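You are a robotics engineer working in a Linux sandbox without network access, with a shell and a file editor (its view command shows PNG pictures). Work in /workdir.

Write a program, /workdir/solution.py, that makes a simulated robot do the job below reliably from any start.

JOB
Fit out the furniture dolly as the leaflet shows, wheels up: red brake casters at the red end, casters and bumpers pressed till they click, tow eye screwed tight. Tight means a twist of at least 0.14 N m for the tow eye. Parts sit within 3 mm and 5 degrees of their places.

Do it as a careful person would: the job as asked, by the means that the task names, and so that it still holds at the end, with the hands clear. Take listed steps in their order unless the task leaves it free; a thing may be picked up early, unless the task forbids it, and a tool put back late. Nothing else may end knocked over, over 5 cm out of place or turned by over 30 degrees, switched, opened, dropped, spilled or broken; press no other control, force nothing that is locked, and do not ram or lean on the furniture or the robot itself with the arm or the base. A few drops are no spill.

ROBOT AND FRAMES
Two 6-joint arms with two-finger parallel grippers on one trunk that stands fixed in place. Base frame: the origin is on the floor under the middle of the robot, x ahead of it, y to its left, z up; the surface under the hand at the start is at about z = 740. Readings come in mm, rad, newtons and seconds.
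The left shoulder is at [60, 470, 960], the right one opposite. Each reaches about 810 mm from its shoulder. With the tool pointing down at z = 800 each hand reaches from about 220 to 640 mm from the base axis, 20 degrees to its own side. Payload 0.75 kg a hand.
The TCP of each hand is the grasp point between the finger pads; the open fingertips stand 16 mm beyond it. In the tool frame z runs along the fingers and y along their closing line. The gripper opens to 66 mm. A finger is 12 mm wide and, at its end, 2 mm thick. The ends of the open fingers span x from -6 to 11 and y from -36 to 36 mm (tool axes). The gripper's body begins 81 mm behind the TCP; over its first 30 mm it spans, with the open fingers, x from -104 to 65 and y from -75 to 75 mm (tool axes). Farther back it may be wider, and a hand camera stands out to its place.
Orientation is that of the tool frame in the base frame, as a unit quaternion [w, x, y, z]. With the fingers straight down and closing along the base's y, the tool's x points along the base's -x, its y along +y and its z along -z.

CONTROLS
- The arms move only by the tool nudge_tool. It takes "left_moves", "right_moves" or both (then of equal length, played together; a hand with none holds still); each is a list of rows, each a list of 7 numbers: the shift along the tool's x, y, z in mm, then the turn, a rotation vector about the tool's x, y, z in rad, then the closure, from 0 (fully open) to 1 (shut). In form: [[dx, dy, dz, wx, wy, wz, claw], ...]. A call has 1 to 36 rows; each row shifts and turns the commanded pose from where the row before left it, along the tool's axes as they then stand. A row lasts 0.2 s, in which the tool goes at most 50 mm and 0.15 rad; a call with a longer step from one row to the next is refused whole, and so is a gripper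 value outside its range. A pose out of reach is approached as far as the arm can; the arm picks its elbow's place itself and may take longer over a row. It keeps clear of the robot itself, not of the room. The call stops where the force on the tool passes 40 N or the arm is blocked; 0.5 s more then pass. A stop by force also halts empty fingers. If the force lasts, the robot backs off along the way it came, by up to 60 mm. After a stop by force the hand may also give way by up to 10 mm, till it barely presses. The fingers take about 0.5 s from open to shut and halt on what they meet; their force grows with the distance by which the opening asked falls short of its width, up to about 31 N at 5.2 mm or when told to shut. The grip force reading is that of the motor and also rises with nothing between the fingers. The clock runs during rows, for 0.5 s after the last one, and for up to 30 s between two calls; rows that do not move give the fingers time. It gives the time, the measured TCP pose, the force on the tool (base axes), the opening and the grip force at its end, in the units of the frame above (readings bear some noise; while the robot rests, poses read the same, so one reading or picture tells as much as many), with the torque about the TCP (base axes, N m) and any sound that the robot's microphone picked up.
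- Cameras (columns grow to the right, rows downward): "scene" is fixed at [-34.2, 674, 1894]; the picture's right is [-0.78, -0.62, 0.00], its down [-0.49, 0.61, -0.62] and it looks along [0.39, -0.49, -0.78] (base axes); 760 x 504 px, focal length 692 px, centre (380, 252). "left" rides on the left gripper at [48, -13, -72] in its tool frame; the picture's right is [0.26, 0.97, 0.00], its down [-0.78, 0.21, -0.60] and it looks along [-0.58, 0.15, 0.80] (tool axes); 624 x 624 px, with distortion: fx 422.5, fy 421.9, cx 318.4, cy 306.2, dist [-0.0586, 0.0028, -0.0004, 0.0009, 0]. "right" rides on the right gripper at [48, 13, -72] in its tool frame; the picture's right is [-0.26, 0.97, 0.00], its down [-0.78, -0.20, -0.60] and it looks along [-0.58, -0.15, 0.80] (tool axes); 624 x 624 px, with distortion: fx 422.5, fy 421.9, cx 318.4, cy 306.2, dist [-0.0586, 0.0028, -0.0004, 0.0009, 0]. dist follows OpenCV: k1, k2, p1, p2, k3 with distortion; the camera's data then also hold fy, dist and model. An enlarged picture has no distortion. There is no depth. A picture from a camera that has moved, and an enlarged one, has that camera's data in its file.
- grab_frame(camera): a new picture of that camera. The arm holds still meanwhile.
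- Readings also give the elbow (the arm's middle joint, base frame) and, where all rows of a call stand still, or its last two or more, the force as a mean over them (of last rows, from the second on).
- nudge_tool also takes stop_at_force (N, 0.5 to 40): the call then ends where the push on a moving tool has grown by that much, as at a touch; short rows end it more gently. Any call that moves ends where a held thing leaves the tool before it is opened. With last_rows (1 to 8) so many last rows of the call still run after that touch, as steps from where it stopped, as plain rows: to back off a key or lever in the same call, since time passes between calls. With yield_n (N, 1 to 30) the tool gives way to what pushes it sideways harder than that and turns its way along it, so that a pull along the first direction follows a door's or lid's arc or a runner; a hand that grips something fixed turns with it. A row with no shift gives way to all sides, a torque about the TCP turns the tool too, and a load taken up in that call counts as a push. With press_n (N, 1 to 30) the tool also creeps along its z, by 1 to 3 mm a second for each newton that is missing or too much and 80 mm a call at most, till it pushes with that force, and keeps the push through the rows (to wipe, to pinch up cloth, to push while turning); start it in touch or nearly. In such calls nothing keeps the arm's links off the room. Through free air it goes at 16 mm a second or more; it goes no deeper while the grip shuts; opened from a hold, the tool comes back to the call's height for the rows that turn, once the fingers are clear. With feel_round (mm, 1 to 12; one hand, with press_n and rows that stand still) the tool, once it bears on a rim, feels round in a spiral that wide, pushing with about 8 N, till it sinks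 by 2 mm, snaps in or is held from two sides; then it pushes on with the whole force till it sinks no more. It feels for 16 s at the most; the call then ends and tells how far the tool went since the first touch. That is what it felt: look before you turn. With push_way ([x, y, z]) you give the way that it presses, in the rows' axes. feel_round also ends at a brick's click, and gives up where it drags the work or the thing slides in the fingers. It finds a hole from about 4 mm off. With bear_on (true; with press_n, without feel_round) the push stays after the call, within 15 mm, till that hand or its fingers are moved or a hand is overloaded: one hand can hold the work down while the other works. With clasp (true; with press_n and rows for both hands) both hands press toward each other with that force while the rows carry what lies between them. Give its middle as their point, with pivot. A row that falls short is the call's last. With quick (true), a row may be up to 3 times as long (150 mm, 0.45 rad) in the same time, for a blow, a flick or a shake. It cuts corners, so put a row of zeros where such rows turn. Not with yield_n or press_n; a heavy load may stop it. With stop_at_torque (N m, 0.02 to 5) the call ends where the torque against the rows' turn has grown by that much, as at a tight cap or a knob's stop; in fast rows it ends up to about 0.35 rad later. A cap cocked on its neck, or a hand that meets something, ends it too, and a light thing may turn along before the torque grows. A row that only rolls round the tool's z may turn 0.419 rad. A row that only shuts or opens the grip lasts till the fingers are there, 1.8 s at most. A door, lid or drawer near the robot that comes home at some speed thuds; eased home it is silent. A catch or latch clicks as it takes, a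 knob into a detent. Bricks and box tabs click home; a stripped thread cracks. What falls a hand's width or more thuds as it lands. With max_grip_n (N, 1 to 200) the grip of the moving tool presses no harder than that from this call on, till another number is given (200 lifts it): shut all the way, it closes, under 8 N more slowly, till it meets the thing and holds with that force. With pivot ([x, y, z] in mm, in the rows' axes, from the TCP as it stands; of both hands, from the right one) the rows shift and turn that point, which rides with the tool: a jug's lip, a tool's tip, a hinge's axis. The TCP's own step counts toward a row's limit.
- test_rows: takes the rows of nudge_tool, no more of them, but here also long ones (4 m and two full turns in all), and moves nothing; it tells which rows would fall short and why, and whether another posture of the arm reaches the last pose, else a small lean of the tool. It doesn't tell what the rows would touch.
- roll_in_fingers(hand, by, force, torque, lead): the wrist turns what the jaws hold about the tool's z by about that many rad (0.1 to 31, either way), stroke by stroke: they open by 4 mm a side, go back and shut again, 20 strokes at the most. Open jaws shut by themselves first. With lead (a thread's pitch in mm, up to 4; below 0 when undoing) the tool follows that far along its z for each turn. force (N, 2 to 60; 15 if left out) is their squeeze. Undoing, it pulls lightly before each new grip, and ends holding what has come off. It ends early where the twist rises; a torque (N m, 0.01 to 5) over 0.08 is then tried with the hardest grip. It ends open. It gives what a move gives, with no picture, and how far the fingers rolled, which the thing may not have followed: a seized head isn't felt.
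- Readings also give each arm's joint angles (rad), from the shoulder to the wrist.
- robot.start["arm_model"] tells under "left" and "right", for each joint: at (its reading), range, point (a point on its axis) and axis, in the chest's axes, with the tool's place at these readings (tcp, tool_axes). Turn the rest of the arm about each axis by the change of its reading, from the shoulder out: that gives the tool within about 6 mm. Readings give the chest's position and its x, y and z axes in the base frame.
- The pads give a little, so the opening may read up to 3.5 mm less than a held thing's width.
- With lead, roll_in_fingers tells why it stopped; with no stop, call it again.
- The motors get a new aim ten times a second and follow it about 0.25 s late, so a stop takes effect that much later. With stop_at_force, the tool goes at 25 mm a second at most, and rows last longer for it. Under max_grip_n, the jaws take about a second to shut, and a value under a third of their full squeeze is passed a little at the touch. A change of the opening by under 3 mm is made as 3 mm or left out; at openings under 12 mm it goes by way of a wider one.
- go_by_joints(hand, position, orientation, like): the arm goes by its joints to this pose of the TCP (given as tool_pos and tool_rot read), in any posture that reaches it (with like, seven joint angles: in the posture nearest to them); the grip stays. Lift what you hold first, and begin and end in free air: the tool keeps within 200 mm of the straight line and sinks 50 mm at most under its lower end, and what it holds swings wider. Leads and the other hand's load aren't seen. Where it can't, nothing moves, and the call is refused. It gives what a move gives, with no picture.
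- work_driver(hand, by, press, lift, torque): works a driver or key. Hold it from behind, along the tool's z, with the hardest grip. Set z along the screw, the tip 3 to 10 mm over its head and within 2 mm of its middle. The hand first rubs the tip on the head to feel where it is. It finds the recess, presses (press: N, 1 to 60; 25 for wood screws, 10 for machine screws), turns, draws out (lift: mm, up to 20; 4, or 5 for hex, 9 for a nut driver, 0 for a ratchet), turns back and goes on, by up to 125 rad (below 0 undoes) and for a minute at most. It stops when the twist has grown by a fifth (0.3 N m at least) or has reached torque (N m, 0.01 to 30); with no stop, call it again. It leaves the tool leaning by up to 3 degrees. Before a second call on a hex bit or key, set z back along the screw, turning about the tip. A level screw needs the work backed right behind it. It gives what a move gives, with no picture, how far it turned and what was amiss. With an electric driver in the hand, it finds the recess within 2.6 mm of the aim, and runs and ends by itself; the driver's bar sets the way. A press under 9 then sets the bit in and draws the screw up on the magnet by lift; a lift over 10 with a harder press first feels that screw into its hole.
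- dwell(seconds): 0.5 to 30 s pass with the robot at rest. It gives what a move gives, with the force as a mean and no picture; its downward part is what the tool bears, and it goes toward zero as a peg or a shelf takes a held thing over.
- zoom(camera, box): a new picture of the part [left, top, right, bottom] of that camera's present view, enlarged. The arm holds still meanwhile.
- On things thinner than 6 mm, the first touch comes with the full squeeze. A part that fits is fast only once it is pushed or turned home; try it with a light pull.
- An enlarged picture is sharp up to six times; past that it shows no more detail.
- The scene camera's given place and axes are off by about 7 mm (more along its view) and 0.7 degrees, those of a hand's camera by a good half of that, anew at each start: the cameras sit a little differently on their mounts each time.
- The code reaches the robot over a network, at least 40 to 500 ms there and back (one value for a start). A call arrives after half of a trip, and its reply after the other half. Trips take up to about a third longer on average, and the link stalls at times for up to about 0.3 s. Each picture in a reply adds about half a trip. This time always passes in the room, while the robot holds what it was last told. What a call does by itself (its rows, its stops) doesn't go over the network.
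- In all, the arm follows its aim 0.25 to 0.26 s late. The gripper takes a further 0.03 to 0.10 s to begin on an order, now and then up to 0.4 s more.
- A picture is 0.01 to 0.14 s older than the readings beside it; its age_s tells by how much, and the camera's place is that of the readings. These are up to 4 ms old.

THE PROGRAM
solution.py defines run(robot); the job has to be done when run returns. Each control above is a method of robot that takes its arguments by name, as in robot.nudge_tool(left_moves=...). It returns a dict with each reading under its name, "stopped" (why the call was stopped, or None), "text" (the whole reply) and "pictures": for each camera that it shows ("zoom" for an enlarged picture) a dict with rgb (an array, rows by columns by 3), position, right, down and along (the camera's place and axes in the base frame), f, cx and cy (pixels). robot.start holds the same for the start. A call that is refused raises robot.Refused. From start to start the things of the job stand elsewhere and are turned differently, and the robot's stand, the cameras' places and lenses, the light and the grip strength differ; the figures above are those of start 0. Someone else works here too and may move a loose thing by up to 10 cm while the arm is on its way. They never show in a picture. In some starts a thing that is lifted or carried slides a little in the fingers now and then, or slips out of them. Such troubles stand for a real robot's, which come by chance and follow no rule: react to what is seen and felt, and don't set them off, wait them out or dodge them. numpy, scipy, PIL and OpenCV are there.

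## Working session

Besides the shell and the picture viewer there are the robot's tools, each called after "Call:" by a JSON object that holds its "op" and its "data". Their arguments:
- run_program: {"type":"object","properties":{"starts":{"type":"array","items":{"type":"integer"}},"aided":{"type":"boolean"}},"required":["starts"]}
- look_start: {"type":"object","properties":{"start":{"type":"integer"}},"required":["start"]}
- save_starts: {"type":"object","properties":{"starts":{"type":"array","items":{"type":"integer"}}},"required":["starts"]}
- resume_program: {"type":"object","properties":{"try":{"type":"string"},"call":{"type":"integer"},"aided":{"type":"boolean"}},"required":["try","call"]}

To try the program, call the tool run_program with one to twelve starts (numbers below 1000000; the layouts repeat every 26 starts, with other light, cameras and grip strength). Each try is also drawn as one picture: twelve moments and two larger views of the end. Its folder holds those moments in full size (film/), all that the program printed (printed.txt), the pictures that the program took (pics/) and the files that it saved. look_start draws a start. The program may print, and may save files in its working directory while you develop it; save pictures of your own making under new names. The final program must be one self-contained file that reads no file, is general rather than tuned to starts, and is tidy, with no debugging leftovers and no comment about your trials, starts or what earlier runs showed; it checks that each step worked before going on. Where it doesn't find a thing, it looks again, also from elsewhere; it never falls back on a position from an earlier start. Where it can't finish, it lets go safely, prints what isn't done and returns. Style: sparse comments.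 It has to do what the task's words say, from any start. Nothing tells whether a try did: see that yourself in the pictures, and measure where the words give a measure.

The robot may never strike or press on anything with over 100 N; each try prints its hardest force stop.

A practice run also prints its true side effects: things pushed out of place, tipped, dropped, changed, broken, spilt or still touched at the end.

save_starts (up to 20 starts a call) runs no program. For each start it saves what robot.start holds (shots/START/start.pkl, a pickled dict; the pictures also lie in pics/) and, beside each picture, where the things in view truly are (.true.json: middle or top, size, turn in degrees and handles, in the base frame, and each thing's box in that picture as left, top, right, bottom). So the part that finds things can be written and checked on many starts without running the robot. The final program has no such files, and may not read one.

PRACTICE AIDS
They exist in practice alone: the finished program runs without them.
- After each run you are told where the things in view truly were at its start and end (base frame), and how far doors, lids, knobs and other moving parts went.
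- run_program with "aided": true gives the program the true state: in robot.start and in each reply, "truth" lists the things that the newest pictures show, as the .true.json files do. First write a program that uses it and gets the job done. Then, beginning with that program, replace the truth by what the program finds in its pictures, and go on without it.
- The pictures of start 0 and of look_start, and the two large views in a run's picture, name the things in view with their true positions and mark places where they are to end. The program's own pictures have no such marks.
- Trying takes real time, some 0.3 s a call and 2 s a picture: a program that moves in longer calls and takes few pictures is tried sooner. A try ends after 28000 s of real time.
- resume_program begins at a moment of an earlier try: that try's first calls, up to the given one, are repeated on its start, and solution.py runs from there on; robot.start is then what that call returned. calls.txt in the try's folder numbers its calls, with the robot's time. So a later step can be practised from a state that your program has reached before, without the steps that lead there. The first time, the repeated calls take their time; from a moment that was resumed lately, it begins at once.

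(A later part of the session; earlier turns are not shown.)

View /tmp/a.png

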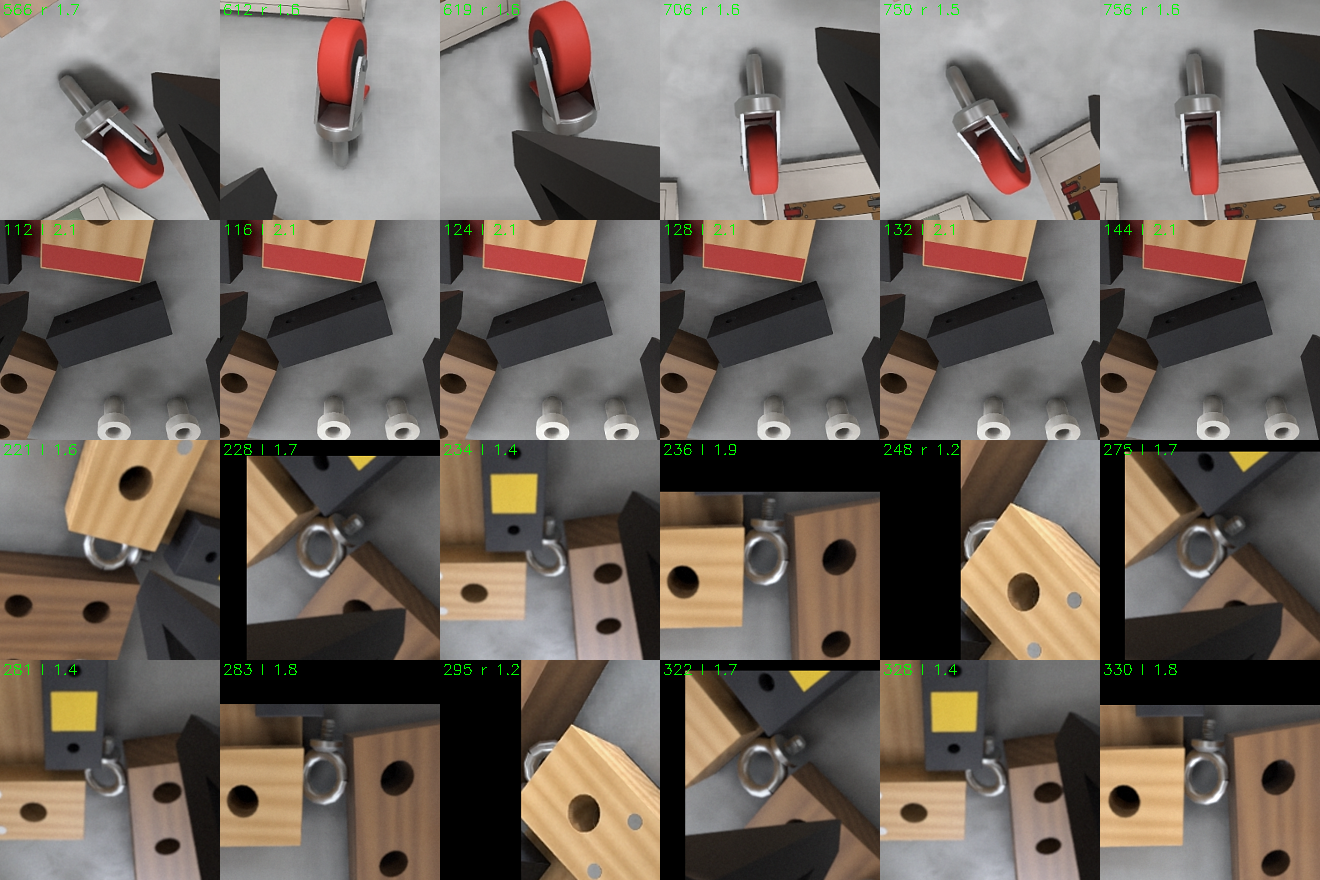

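```bash
cd /workdir; ls src; wc -l src/*; cat src/[a-x]_*.py > solution.py
```

```text
a_geom.py
b_model.py
c_parts.py
d_arm.py
e_body.py
f_search.py
g_world.py
h_plan.py
i_eyes.py
j_hands.py
k_job.py
   155 src/a_geom.py
   260 src/b_model.py
    87 src/c_parts.py
   187 src/d_arm.py
   212 src/e_body.py
   232 src/f_search.py
   263 src/g_world.py
   369 src/h_plan.py
   332 src/i_eyes.py
   428 src/j_hands.py
   235 src/k_job.py
  2760 total
# Notes (dev only)
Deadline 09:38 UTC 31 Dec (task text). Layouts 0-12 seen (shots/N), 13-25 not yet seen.
Run 025 (aided, survey only): 40 41 43 66 67 69 = data for leaning casters
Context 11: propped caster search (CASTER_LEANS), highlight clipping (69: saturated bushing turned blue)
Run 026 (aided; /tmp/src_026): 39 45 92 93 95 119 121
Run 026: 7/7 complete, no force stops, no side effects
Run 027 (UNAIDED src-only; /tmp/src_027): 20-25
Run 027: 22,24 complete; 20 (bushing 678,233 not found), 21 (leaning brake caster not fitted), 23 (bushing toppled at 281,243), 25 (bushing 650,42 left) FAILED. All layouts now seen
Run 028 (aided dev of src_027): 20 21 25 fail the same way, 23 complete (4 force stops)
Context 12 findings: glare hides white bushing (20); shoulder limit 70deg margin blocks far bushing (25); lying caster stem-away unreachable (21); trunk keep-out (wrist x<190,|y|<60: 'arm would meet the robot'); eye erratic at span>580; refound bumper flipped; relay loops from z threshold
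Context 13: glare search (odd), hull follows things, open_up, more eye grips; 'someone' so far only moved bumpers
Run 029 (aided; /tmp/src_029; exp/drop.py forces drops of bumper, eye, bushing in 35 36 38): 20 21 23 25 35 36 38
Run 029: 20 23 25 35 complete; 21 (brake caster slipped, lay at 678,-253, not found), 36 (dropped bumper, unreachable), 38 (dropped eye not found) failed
```

```bash
cd /workdir; cat src/f_search.py
```

```text
# ---------------------------------------------------------------- finding things in a picture

def resting(kind, down):
    """The pose in which a thing rests on a level with this direction of its own pointing down."""
    R = swing(unit(down), -EZ) if unit(down)[2] < 0.999 else turn(EX * math.pi)
    corners = np.concatenate([solid.corners for solid in SHAPES[kind]]) @ R.T
    return Pose(-EZ * corners[:, 2].min(), R)


class Looks:
    """How a kind of thing is sought: the colour and size of its telling patch, and the ways it may rest."""

    def __init__(self, kind, paint, patch, size, period, step, downs, propped=()):
        self.paint, self.patch, self.size = PAINT_INDEX[paint], vec(*patch), size
        self.stances, self.propped = ([resting(kind, down) for down in ways] for ways in (downs, propped))
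        self.period, self.step = period * DEG, step * DEG
        self.corners = np.concatenate([solid.corners for solid in SHAPES[kind]])

    def yaws(self, stance):
        period = self.period if abs(stance.R[2, 2]) > 0.99 else 2 * math.pi
        return np.arange(0, period - 1e-6, self.step)

    def leans(self, pose):
        return bool(self.propped) and all(pose.R[2] @ stance.R[2] < math.cos(12 * DEG) for stance in self.stances)


CASTERS = ("brake caster", "plain caster")
CASTER_DOWNS = [-EZ, (0, 1, 0.045), (0, -1, 0.045)]
CASTER_LEANS = [turn(EZ * way * DEG) @ vec(math.sin(tilt * DEG), 0, -math.cos(tilt * DEG))
                for tilt, ways in ((33, (-90, -35, 0, 35, 90)), (62, (-100, -60, -20, 20, 60, 100))) for way in ways]
LOOKS = {"frame": Looks("frame", "wood", (0, 0, RAIL_TOP), 260, 360, 6, [-EZ]),
         "bushing block": Looks("bushing block", "block", (0, 0, BLOCK_TOP), 110, 360, 10, [-EZ]),
         "caster block": Looks("caster block", "block", (0, 0, BLOCK_TOP), 110, 180, 10, [-EZ]),
         "tray": Looks("tray", "tray", (0, 0, 28), 100, 180, 15, [-EZ]),
         "brake caster": Looks("brake caster", "red", AXLE, 36, 360, 20, CASTER_DOWNS, CASTER_LEANS),
         "plain caster": Looks("plain caster", "steel", (9, 0, 30), 40, 360, 15, CASTER_DOWNS, CASTER_LEANS),
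         "bumper": Looks("bumper", "black", (0, 0, 13), 40, 180, 15, [-EZ, EZ, EX, EY]),
         "bushing": Looks("bushing", "white", (0, 0, 5), 22, 20, 20, [-EZ, (1, 0, -0.2), EZ]),
         "eye": Looks("eye", "steel", (0, 0, 15), 30, 180, 15, [(0, 1, 0.17)])}
TONE_SPREAD = np.array([{"table": (0.2, 0.03, 0.03), "red": (0.25, 0.17, 0.05), "yellow": (0.15, 0.07, 0.13),
                         "hole": (0.45, 0.1, 0.12), "bore": (0.55, 0.04, 0.04), "void": (0.5, 0.07, 0.05),
                         "steel": (0.6, 0.08, 0.07), "brass": (0.3, 0.1, 0.1), "hub": (0.3, 0.04, 0.035),
                         "grey": (0.17, 0.022, 0.022), "tray": (0.3, 0.025, 0.025)}.get(name, (0.19, 0.04, 0.04)) for name in PAINT])


def look_alikes(kind, pose):
    """A pose, and the other in which the thing has much the same outline."""
    if kind in CASTERS and tilt_of(pose.R) > 60 * DEG:
        return [pose, pose @ Pose().turned(turn(unit(AXLE - 10 * EZ) * math.pi), AXLE)]
    flips = {"bushing block": [Pose(R=turn(EZ * math.pi))], "bumper": [Pose(EZ * 25.8, turn(EY * math.pi))]}
    return [pose] + [pose @ flip for flip in flips.get(kind, ())]


def tones(rgb):
    light = rgb.mean(-1, keepdims=True) + 10
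    return np.concatenate([np.log(light / 150), -np.diff(rgb, axis=-1) / light], -1)


def pixel_grid(low, high, step):
    return np.stack(np.meshgrid(np.arange(low[0], high[0], step), np.arange(low[1], high[1], step)), -1)


def gleam(picture, pose, play):
    """Shift the eye by up to `play` mm to where the picture shows its lights and darks best; gives the match and the pose."""
    def detail(image):
        return np.clip(cv2.GaussianBlur(image, (0, 0), 0.7) - cv2.GaussianBlur(image, (0, 0), 3), -0.25, 0.25).astype(np.float32)

    centre = pose @ LOOKS["eye"].patch
    scale = picture.f[0] / max(norm(centre - picture.pose.p), 60)
    outline, step = picture.project(pose @ LOOKS["eye"].corners), max(scale, 0.8)
    low, high, reach = outline.min(0) - 3 * step, outline.max(0) + 4 * step, math.ceil(play * scale / step)
    wide = pixel_grid(low - reach * step, high + reach * step, step)
    rays = unit(picture.rays(wide[reach:-reach, reach:-reach])) @ picture.pose.R.T
    depth, _, normal = cast([(SHAPES["eye"], pose)], picture.pose.p, rays.reshape(-1, 3))
    body = np.isfinite(depth).reshape(rays.shape[:2])
    model = body * np.interp(rebound(rays, normal.reshape(rays.shape)), (-0.2, 0.8), (-0.4, 0.4))
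    seen = detail(np.log(picture.colours(wide, 0.7 if step < 2 else 1.2)[..., 2] + 30)) * picture.shows(wide)
    near = ndimage.binary_dilation(body, iterations=2).astype(np.float32)
    match = cv2.matchTemplate(seen, detail(model) * near, cv2.TM_CCORR)
    match /= np.sqrt(np.abs(cv2.matchTemplate(seen * seen + 4e-4, near, cv2.TM_CCORR)) * np.sum(detail(model) ** 2 * near) + 1e-6)
    shift = (np.array(np.unravel_index(match.argmax(), match.shape)[::-1]) - reach) * step
    return match.max(), pose.moved(picture.on_level(picture.project(centre) + shift, centre[2]) - centre)


def find_eye(picture, guesses, play, others, cov=None):
    match, pose = max((gleam(picture, guess, play) for guess in guesses), key=lambda find: find[0])
    fit = refine(picture, SHAPES["eye"], pose, spread((1.2, 1.2, 1), 2, 5) if cov is None else cov, others, reaches=(5, 4, 3, 2.5))
    return Fit(fit.pose, fit.information, match + fit.score / 3, fit.count / max(fit.score, 0.1))


class Evidence:
    """A picture set against the things already known; what they leave unexplained speaks for a new one."""
    STEP = 2

    def __init__(self, picture, known, even=True):
        self.picture, self.known = picture, known
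        self.pixels = pixel_grid((0, 0), picture.size, self.STEP)
        rays = unit(picture.rays(self.pixels)) @ picture.pose.R.T
        depth, paint, normal = (a.reshape(rays.shape[:2] + a.shape[1:]) for a in cast(known, picture.pose.p, rays.reshape(-1, 3)))
        self.usable = picture.shows(self.pixels, 1) & (rays[..., 2] < -0.1)
        self.bare = np.isinf(depth) & self.usable
        self.depth = ndimage.maximum_filter(depth, 3)
        rgb, ground = picture.colours(self.pixels), picture.on_level(self.pixels, TABLE)
        plain = self.bare & (np.ptp(rgb, axis=2) < 0.15 * rgb.mean(2)) & (rgb.mean(2) > 70)
        plain &= (np.abs(ground[..., 0] - 480) < 170) & (np.abs(ground[..., 1]) < 400)
        self.light = np.median(rgb[plain], 0) / 140 if plain.sum() > 500 else np.ones(3)
        self.tones = tones(rgb / self.light)
        if even:
            table = self.bare & (np.abs(self.tones[..., 1:]).max(2) < 0.07) & (np.abs(self.tones[..., 0] + 0.15) < 0.45)
            weight, level = (ndimage.gaussian_filter(a.astype(np.float32), 18) for a in (table, table * self.tones[..., 0]))
            self.tones[..., 0] -= level / (weight + 0.05)
        self.unexplained = np.minimum(self.misfit(paint, normal), 5.5)
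        for shift in ((2, 0), (-2, 0), (0, 2), (0, -2)):
            near = self.misfit(np.roll(paint, shift, (0, 1)), np.roll(normal, shift, (0, 1)))
            self.unexplained = np.minimum(self.unexplained, near + 1)

    def misfit(self, paint, normal, at=np.s_[:]):
        width = TONE_SPREAD[paint]
        miss = (self.tones[at] - tones(np.minimum(shaded(paint, normal), 250 / self.light))) / width
        miss[..., 0] *= np.where((miss[..., 0] > 0) & (paint == PAINT_INDEX["table"]), 1.7, 1)
        return np.sum(miss * miss, -1) / 2 + np.where(paint == PAINT_INDEX["steel"], 2.0, 0.5 * (paint != PAINT_INDEX["table"]))

    def gain(self, paint, normal, at=np.s_[:]):
        return np.clip((self.unexplained[at] - np.minimum(self.misfit(paint, normal, at), 6.2)) / 3, -1, 1) * self.usable[at]

    def explain(self, kind, pose):
        self.usable &= ~outline_mask(self.picture, [(SHAPES[kind], pose)], 1)[::self.STEP, ::self.STEP]

    def seeds(self, looks, inside, count):
        points = self.picture.on_level(self.pixels, TABLE + 25)
        allowed = inside(points) & self.usable
        if not allowed.any():
            return []
        scale = self.picture.f[0] / np.median(np.linalg.norm(points[allowed] - self.picture.pose.p, axis=1))
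        size = max(3, int(looks.size * scale / self.STEP))
        gain = np.maximum(self.gain(looks.paint, EZ), 0)
        if looks.paint in SHINY:           # steel takes any tone: all that stands out from the bare table may be it
            gain = np.clip(self.unexplained / 4 - 0.25, 0, 1) * self.usable * (0.35 + 0.65 * ndimage.binary_erosion(self.bare, iterations=3))
        patch = ndimage.gaussian_filter(gain, size / 3.5) * allowed
        familiar, usable = (ndimage.uniform_filter(a.astype(np.float32), size + int(110 * scale / self.STEP))
                            for a in ((self.unexplained < 4) & self.usable, self.usable))
        patch *= np.clip(familiar / (usable + 0.01) * 3 - 0.5, 0, 1) if looks.size < 200 else 1
        peaks = np.flatnonzero((patch == ndimage.maximum_filter(patch, size)) & (patch > 0.12))
        return self.pixels.reshape(-1, 2)[peaks[np.argsort(-patch.flat[peaks])][:count]]

    def shades(self, inside, count):
        """Dark spots where the table is burnt out: there a bushing shows only by its bore and its shade."""
        light, points = self.picture.colours(self.pixels).min(2), self.picture.on_level(self.pixels, TABLE + 25)
        allowed = inside(points) & self.bare & (np.abs(self.tones[..., 1:]).max(2) < 0.1)
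        if not allowed.any():
            return []
        scale = self.picture.f[0] / np.median(np.linalg.norm(points[allowed] - self.picture.pose.p, axis=1)) / self.STEP
        bright, bare, dark = (ndimage.gaussian_filter((a * self.bare).astype(np.float32), size * scale)
                              for a, size in ((light > GLARE - 25, 18), (True, 18), (np.maximum(225 - light, 0), 3)))
        patch = dark * allowed * (bright > 0.65 * bare) * ndimage.binary_erosion(self.bare, iterations=3)
        peaks = np.flatnonzero((dark == ndimage.maximum_filter(dark, int(12 * scale) + 3)) & (patch > 20))
        return self.pixels.reshape(-1, 2)[peaks[np.argsort(-patch.flat[peaks])][:count]]

    def match(self, kind, pose, play):
        """Shift a thing by up to `play` mm to where its colours explain the most; gives the merit and the pose."""
        picture, looks = self.picture, LOOKS[kind]
        outline = picture.project(pose @ looks.corners)
        low, high = outline.min(0), outline.max(0)
        step = max(math.sqrt(np.prod(high - low)) / (36 if kind == "frame" else 20), 1)
        pixels = pixel_grid(low - 2 * step, high + 2.5 * step, step)
        depth, paint, normal = cast([(SHAPES[kind], pose)], picture.pose.p, unit(picture.rays(pixels.reshape(-1, 2))) @ picture.pose.R.T)
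        body = np.isfinite(depth).reshape(pixels.shape[:2])
        rim = (ndimage.binary_dilation(body, iterations=2) & ~body).ravel()
        body, pixels = body.ravel(), pixels.reshape(-1, 2)
        anchor = pose @ looks.patch
        scale = picture.f[0] / norm(anchor - picture.pose.p)
        if body.sum() < 20:
            return -1.0, pose

        def cells(chosen, shifts):
            at = np.rint((pixels[chosen] + shifts[:, None]) / self.STEP).astype(int)
            return np.clip(at[..., 1], 0, self.bare.shape[0] - 1), np.clip(at[..., 0], 0, self.bare.shape[1] - 1)

        shift = np.zeros(2)
        for reach in (play * scale, play * scale / 3.5):
            shifts = shift + pixel_grid((-3, -3), (4, 4), 1).reshape(-1, 2) * reach / 3
            at = cells(body, shifts)
            merit = (self.gain(paint[body], normal[body], at) * (self.depth[at] > depth[body] - 8)).sum(1)
            merit -= np.maximum(self.gain(looks.paint, EZ, cells(rim, shifts)), 0).sum(1)
            shift = shifts[merit.argmax()]
        area = (step / scale) ** 2
        return merit.max() * area, pose.moved(picture.on_level(picture.project(anchor) + shift, anchor[2]) - anchor)

    def trace(self, kind, pose, play):
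        """The same by a thing's edges, for a grey one whose place is known."""
        picture, anchor = self.picture, pose @ LOOKS[kind].patch
        sight = anchor - picture.pose.p
        for score, R in slide(picture, SHAPES[kind], pose, play * picture.f[0] / norm(sight), self.known, points=70):
            return score, pose.moved(picture.on_level(picture.project(picture.pose.p + R @ sight), anchor[2]) - anchor)
        return -1.0, pose

    def best_of(self, kind, guesses, play, washed=False):
        if kind == "eye":
            fits = [find_eye(self.picture, guesses, play, self.known)]
        else:
            place = self.trace if washed or kind == "plain caster" and play < 10 else self.match
            ranked, fits = sorted((place(kind, guess, play) for guess in guesses), key=lambda match: -match[0]), []
            for k, (merit, pose) in enumerate(ranked):
                alike = sum(np.allclose(pose.R[2], other.R[2], atol=0.1) for _, other in ranked[:k])
                if merit > max(0.75 * ranked[0][0], 0) and alike < 2 + (k < 3):
                    leans = LOOKS[kind].leans(pose)
                    for _ in range(1 + leans):
                        cov = about(spread((8, 8, 3), 12), -pose.R @ LOOKS[kind].patch) if leans else spread((8, 8, 1.5), 1, 10)
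                        fit = refine(self.picture, SHAPES[kind], pose, cov, self.known)
                        pose = fit.pose
                    fits.append(fit)
        for fit in fits:
            fit.merit = 12 * (fit.count - 16) if washed else self.match(kind, fit.pose, 1.5)[0]
            fit.rank = math.sqrt(max(fit.merit, 0)) * fit.score ** 2
        return max(fits, key=lambda fit: fit.rank, default=Fit(guesses[0]))

    def search(self, kind, inside, count, holes=(), level=lambda point: TABLE, odd=False):
        """Fits of a thing in holes and at likely spots; with `odd`, of a caster that leans or a bushing in glare."""
        picture, looks, washed = self.picture, LOOKS[kind], odd and kind == "bushing"
        fits = [self.best_of(kind, [Pose(hole, turn(EZ * yaw)) for yaw in looks.yaws(Pose())], 5)
                for hole in holes if picture.shows(picture.project(hole), 12)]
        for seed in self.shades(inside, count) if washed else self.seeds(looks, inside, count):
            for support in {TABLE, float(level(picture.on_level(seed, TABLE + RAIL_TOP + 12)))}:
                guesses = []
                for stance in looks.propped if odd and not washed else looks.stances[kind in CASTERS and support > TABLE:]:
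                    spot = picture.on_level(seed, support + (stance @ looks.patch)[2])
                    guesses += [Pose(spot, turn(EZ * yaw) @ stance.R) @ Pose(-looks.patch) for yaw in looks.yaws(stance)]
                fit = self.best_of(kind, guesses, 0.25 * looks.size + 15, washed)
                fits += [fit] * bool(abs(level(fit.pose.p) - support) < 20)
        return [fit for fit in fits if fit.rank > 0 and inside(fit.pose.p)]
```

```bash
cd /workdir; cat src/g_world.py
```

```text
# ---------------------------------------------------------------- what stands on the table

FIXTURES = ("bushing block", "caster block", "tray")
PLAIN, FAINT = ("brake caster", "bumper", "bushing"), ("plain caster", "eye")   # the faint ones are as grey as the table
PARTS = PLAIN + FAINT
WANTED = {"bushing block": 1, "caster block": 1, "tray": 1, "brake caster": 2, "plain caster": 2, "bumper": 2, "bushing": 4, "eye": 1}
FULL_MERIT = {"frame": 12000, "bushing block": 3000, "caster block": 2000, "tray": 6000, "brake caster": 700,
              "plain caster": 500, "bumper": 1500, "bushing": 300, "eye": 150}
FULL_SCORE = {"frame": 0.7, "caster block": 0.7, "tray": 0.8, "brake caster": 0.85, "plain caster": 0.85, "eye": 0.85,
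              "bushing": 0.9}
DECK = 200.0, 834.0                        # the front and the top of the robot's own deck
CELL, MAP_LOW, MAP_HIGH = 3.0, vec(90, -720), vec(870, 690)
MAP = np.stack(np.meshgrid(*[np.arange(a, b, CELL) for a, b in zip(MAP_LOW, MAP_HIGH)], indexing="ij"), -1)
MAP_POINTS = np.dstack([MAP, np.full(MAP.shape[:2], TABLE)])


def spun(pose, step=20, period=360):
    return [pose.turned(turn(EZ * angle * DEG)) for angle in range(0, period, step)]


def cells_of(points):
    at = np.clip(np.rint((points[..., :2] - MAP_LOW) / CELL).astype(int), 0, np.subtract(MAP.shape[:2], 1))
    return at[..., 0], at[..., 1]


def heights_of(scene):
    heights = np.full(MAP.shape[:2], TABLE, np.float32)
    tops = [pose @ solid.corners for solids, pose in scene for solid in solids]
    for corners in sorted(tops, key=lambda corners: corners[:, 2].max()):
        outline = cv2.convexHull(np.stack(cells_of(corners)[::-1], 1).astype(np.int32))
        cv2.fillConvexPoly(heights, outline, float(max(corners[:, 2].max(), TABLE)))
    return heights


def widened(heights, radius):
    size = 2 * round(radius / CELL) + 1
    return cv2.dilate(heights, cv2.getStructuringElement(cv2.MORPH_ELLIPSE, (size, size)))


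def room_from(blocked):
    return ndimage.distance_transform_edt(~blocked) * CELL


def quality(kind, fit):
    return fit.score / FULL_SCORE.get(kind, 1) * min(fit.merit / FULL_MERIT[kind], 1)


class Thing:
    """A block or a part. One that sits on the frame keeps its pose in the frame's axes."""

    def __init__(self, kind, pose):
        self.kind, self.home, self.failed = kind, pose, []
        self.fitted, self.clicks = False, 0
        self.place(pose)

    def place(self, pose, body=None):
        self.local, self.body = pose, body

    @property
    def pose(self):
        return self.body.frame @ self.local if self.body else self.local

    @property
    def middle(self):
        corners = LOOKS[self.kind].corners
        return self.pose @ ((corners.min(0) + corners.max(0)) / 2)


class Find:
    def __init__(self, kind, fit, evidence, odds):
        self.kind, self.fit, self.evidence, self.odds = kind, fit, evidence, odds
        self.middle, self.checks = Thing(kind, fit.pose).middle, {}

    @property
    def quality(self):
        return self.odds * quality(self.kind, self.fit)


class World:
    def __init__(self, body):
        self.body, self.things, self.first_yaw = body, [], body.frame.yaw
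        self.front, self.left, self.refuted = 240.0, 520.0, []
        self.clear = np.zeros(MAP.shape[:2], bool)
        self.beyond, self.leeway = np.zeros(MAP.shape[:2]), np.inf

    def of(self, *kinds):
        return [thing for thing in self.things if thing.kind in kinds]

    def loose(self, *kinds):
        return [thing for thing in self.of(*kinds) if not thing.fitted]

    def missing(self, kinds=PARTS):
        return [kind for kind in kinds if len(self.of(kind)) < WANTED[kind]]

    def scene(self, without=None, near=None):
        things = [thing for thing in self.things if thing is not without
                  and (near is None or norm((thing.middle - near)[:2]) < 190)]
        return [(SHAPES["frame"], self.body.frame)] + [(SHAPES[thing.kind], thing.pose) for thing in things]

    def inside(self, points):
        right = min([thing.pose.p[1] - 230 for thing in self.of("caster block")], default=-560)
        x, y = points[..., 0], points[..., 1]
        return (x > self.front - 15) & (x < 790) & (y > right) & (y < self.left + 15) & (self.beyond[cells_of(points)] < self.leeway)

    def holes(self, kind, without=None):
        holes = []
        if kind in (*CASTERS, "eye"):
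            holes += [block.pose @ hole for block in self.of("caster block") for hole in CASTER_HOLES]
        if kind == "bushing":
            holes += [self.body.frame @ socket for socket in SOCKETS]
            holes += [block.pose @ hole for block in self.of("bushing block") for hole in BUSHING_HOLES]
        if kind == "eye":
            holes += [self.body.frame @ (INSERT + 4 * EZ)] + [block.pose @ EYE_HOLE for block in self.of("bushing block")]
        taken = [thing.pose.p for thing in self.things if thing is not without and thing.kind not in FIXTURES]
        return [hole for hole in holes if all(norm(hole - point) > 20 for point in taken)]

    def in_hole(self, thing, pose):
        return tilt_of(pose.R) < 20 * DEG and any(norm(pose.p - hole) < 7 for hole in self.holes(thing.kind, thing))

    def borne_up(self, thing):
        """A thing's pose, raised by as much as it was seen to be sunk into its hole or the table."""
        pose = thing.pose
        depths = [hole[2] - pose.p[2] for hole in self.holes(thing.kind, thing) if norm(pose.p - hole) < 7]
        return pose.moved(EZ * max(0, TABLE - (pose @ LOOKS[thing.kind].corners)[:, 2].min(), *depths))

    def block_under(self, point):
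        for block in self.of(*FIXTURES[:2]):
            if np.all(np.abs(block.pose.inv() @ point - EZ * BLOCK_TOP) < (50, 68, 6)):
                return block

    def on_frame(self, point):
        return np.all(np.abs(self.body.frame.inv() @ point)[:2] < (165, 112))

    def settle(self, thing, pose):
        """Note where a loose thing is. On the frame it goes along with it, and a block takes along what stands in it."""
        for part in self.loose(*PARTS) if thing.kind in FIXTURES else ():
            if self.block_under(part.pose.p) is thing:
                part.place(pose @ thing.pose.inv() @ part.pose)
        local = self.body.frame.inv() @ pose
        carried = self.on_frame(pose.p) and (local @ LOOKS[thing.kind].corners)[:, 2].min() > 6
        thing.place(*((local, self.body) if carried else (pose,)))
        outline = (pose @ LOOKS[thing.kind].corners)[:, :2]
        if self.beyond[cells_of(outline)].max() > 6:
            self.enclose(MAP[self.beyond == 0], outline)

    def level(self):
        heights = heights_of(self.scene()[:1] + [(SHAPES[block.kind], block.pose) for block in self.of(*FIXTURES)])
        return lambda point: heights[cells_of(point)]

    def finds(self, picture, kinds, odd=False):
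        """What a picture shows of the missing things, as they mostly look or in the odd ways."""
        kinds = [kind for kind in self.missing(kinds) if kind in (*CASTERS, "bushing") or not odd]
        if not kinds:
            return []
        found, level, evidence = [], self.level(), Evidence(picture, self.scene(), even="tray" not in kinds)
        room = room_from(heights_of(self.scene()) > TABLE)
        for kind in kinds:
            near = room < (55 if odd and kind in CASTERS else np.inf)
            count, holes = WANTED[kind] - len(self.of(kind)) + 3 + odd, [] if odd else self.holes(kind)
            for fit in evidence.search(kind, lambda points: self.inside(points) & near[cells_of(points)], count, holes,
                                       level if kind in PARTS and not odd else lambda point: TABLE, odd):
                if norm(fit.pose.p - picture.pose.p) > 400 and any(kind == k and norm(fit.pose.p - p) < 20 for k, p in self.refuted):
                    continue
                upright = tilt_of(fit.pose.R) < 20 * DEG
                odds = 1.0 if upright != (kind in CASTERS) else 0.6 if kind == "eye" else 0.85
                found.append(Find(kind, fit, evidence, 1.15 if upright and any(norm(fit.pose.p - hole) < 7 for hole in holes) else odds))
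        return found

    def has_room_for(self, find):
        rivals, room = (FIXTURES, 70) if find.kind in FIXTURES else (PARTS, 20)
        return self.missing([find.kind]) and all(norm(find.middle - other.middle) > room for other in self.of(*rivals))

    def map_table(self, pictures, leeway):
        taken = heights_of(self.scene()) > TABLE
        xs, ys = MAP[taken].T
        fronts, lefts, unshaded, clear = [], [], room_from(taken) > 20, np.zeros_like(taken)
        for picture in pictures:
            evidence = Evidence(picture, self.scene())
            pixels = picture.project(MAP_POINTS)
            seen = picture.has_in_view(MAP_POINTS) & (sample(evidence.bare.astype(np.float32), pixels / evidence.STEP) > 0.99)
            clear |= seen & (sample(evidence.unexplained.astype(np.float32), pixels / evidence.STEP) < 2.5)
            tone = np.where((seen & unshaded)[..., None], tones(picture.colours(pixels)) * (1, 2.5, 2.5), np.nan)
            rows, columns = MAP[:, 0, 0], MAP[0, :, 1]
            fronts += first_edge(tone[rows < xs.min() + 15][::-1][:, np.abs(columns) < 420], rows[rows < xs.min() + 15][::-1])
            lefts += first_edge(tone[(rows > xs.min()) & (rows < 760)][:, columns > ys.max() - 15].swapaxes(0, 1),
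                                columns[columns > ys.max() - 15])
        self.front = sorted(fronts)[len(fronts) // 2] if fronts else xs.min() - 10
        self.left = sorted(lefts)[(len(lefts) - 1) // 2] if lefts else ys.max() + 10
        # Behind and to the right of the job's things stand the leaflet and other work.
        self.enclose(MAP[taken], [(MAP_LOW[0], ys.min() - 30), (MAP_LOW[0], MAP_HIGH[1]), (xs.max() - 30, MAP_HIGH[1])])
        self.leeway = leeway
        self.clear = (ndimage.binary_closing(clear, iterations=2) | ndimage.binary_dilation(taken, iterations=5))
        self.clear &= (MAP[..., 0] > self.front) & (MAP[..., 1] < self.left) & (self.beyond < 10)

    def enclose(self, *points):
        area = np.zeros(MAP.shape[:2], np.uint8)
        cv2.fillConvexPoly(area, cv2.convexHull(np.stack(cells_of(np.concatenate(points))[::-1], 1).astype(np.int32)), 1)
        self.beyond = room_from(area > 0)

    def open_up(self, picture, point):
        """Take the table round a point for free as far as a picture shows it to be bare."""
        evidence, pixels = Evidence(picture, self.scene()), picture.project(MAP_POINTS)
        bare = picture.has_in_view(MAP_POINTS) & (sample(evidence.unexplained.astype(np.float32), pixels / evidence.STEP) < 3.5)
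        bare = (bare | (self.beyond < 10)) & (np.linalg.norm(MAP - point[:2], axis=2) < 100)
        self.beyond = np.minimum(self.beyond, room_from(ndimage.binary_erosion(bare, iterations=4)) + 18)

    def backdrop(self):
        return np.where(MAP[..., 0] < DECK[0], DECK[1], TABLE + np.clip(2.2 * (self.beyond - 18), 0, 190)).astype(np.float32)

    def heights(self, without=None):
        return np.maximum(heights_of(self.scene(without)), self.backdrop())

    def on_table(self, thing, stances=None, avoid=False, count=16, arms=None):
        if stances is None:
            stances = [LOOKS[thing.kind].stances[(1 if thing.pose.R[2, 1] < 0 else 2) if thing.kind in CASTERS else 0]]
        turned = []
        for stance in stances:
            corners = stance @ LOOKS[thing.kind].corners
            turned += [spin @ stance.moved(-(corners.min(0) + corners.max(0)) / 2 * (1, 1, 0)) for spin in spun(Pose(), 30)]
        outlines = np.array([pose @ part_points(thing.kind) for pose in turned])
        room = room_from(~self.clear | (heights_of(self.scene(thing)) > TABLE) | avoid)
        points = MAP_POINTS[::3, ::3][room[::3, ::3] > 30]
        far = np.max([np.linalg.norm(points - arm.shoulder, axis=1) for arm in arms or self.body.arms.values()], 0)
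        spots, poses = [], []
        far = np.maximum(far, 480) + 50 * self.hazard(thing, points)
        for point in points[np.argsort(far - 2 * np.minimum(room[cells_of(points)], 65))]:
            if len(spots) < count and all(norm(point - spot) > 30 + 4 * len(spots) for spot in spots):
                fitting = np.flatnonzero(room[cells_of(outlines + point)].min(1) > 16)
                spots += [point] * bool(len(fitting))
                poses += [turned[k].moved(point) for k in fitting]
        return poses

    def rests(self, thing, goal, due):
        """Poses in which a part may be set down on its way; in the frame only if its step is due."""
        holes = [hole for hole in self.holes(thing.kind, thing) if (due or self.block_under(hole)) and norm(hole - goal) > 20]
        poses = [pose for hole in holes for pose in spun(Pose(hole), 30) if thing.kind != "bushing" or norm(hole - thing.pose.p) > 10]
        if thing.kind in CASTERS:
            others = [other.pose @ AXLE for other in self.loose(*CASTERS) if other is not thing]
            poses = [pose for pose in poses if all(norm(pose @ AXLE - axle) > 60 for axle in others)]
        if thing.kind in (*CASTERS, "eye"):
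            return poses + (self.on_table(thing, count=10) if tilt_of(thing.pose.R) > 60 * DEG else [])
        poses += self.on_table(thing)
        # What lies the wrong way up or round is turned in two steps.
        if tilt_of(thing.pose.R) > 60 * DEG:
            poses += self.on_table(thing, LOOKS[thing.kind].stances[slice(3, None) if thing.kind == "bumper" else slice(1, 2)], count=5)
        return poses

    def hazard(self, thing, points):
        """The cost of leaving a part at each of these points: on the table a bushing may topple and roll."""
        x, y, z = points.T
        margin = np.minimum(x - self.front, self.left - y)
        return (thing.kind == "bushing") * (z < TABLE + SHANK + 3) * (1 + np.maximum(130 - margin, 0) / 30)


def first_edge(tone, places):
    change = tone[3:] - tone[:-3]
    strength = [norm(np.median(line[np.isfinite(line[:, 0])], 0)) if np.isfinite(line[:, 0]).sum() > 0.4 * len(line) else -1 for line in change]
    for k in range(2, len(strength) - 1):
        if strength[k] > 0.05 and strength[k] >= strength[k + 1] and 0 <= strength[k - 2] < strength[k]:
            return [(places[k] + places[k + 3]) / 2]
    return []
```

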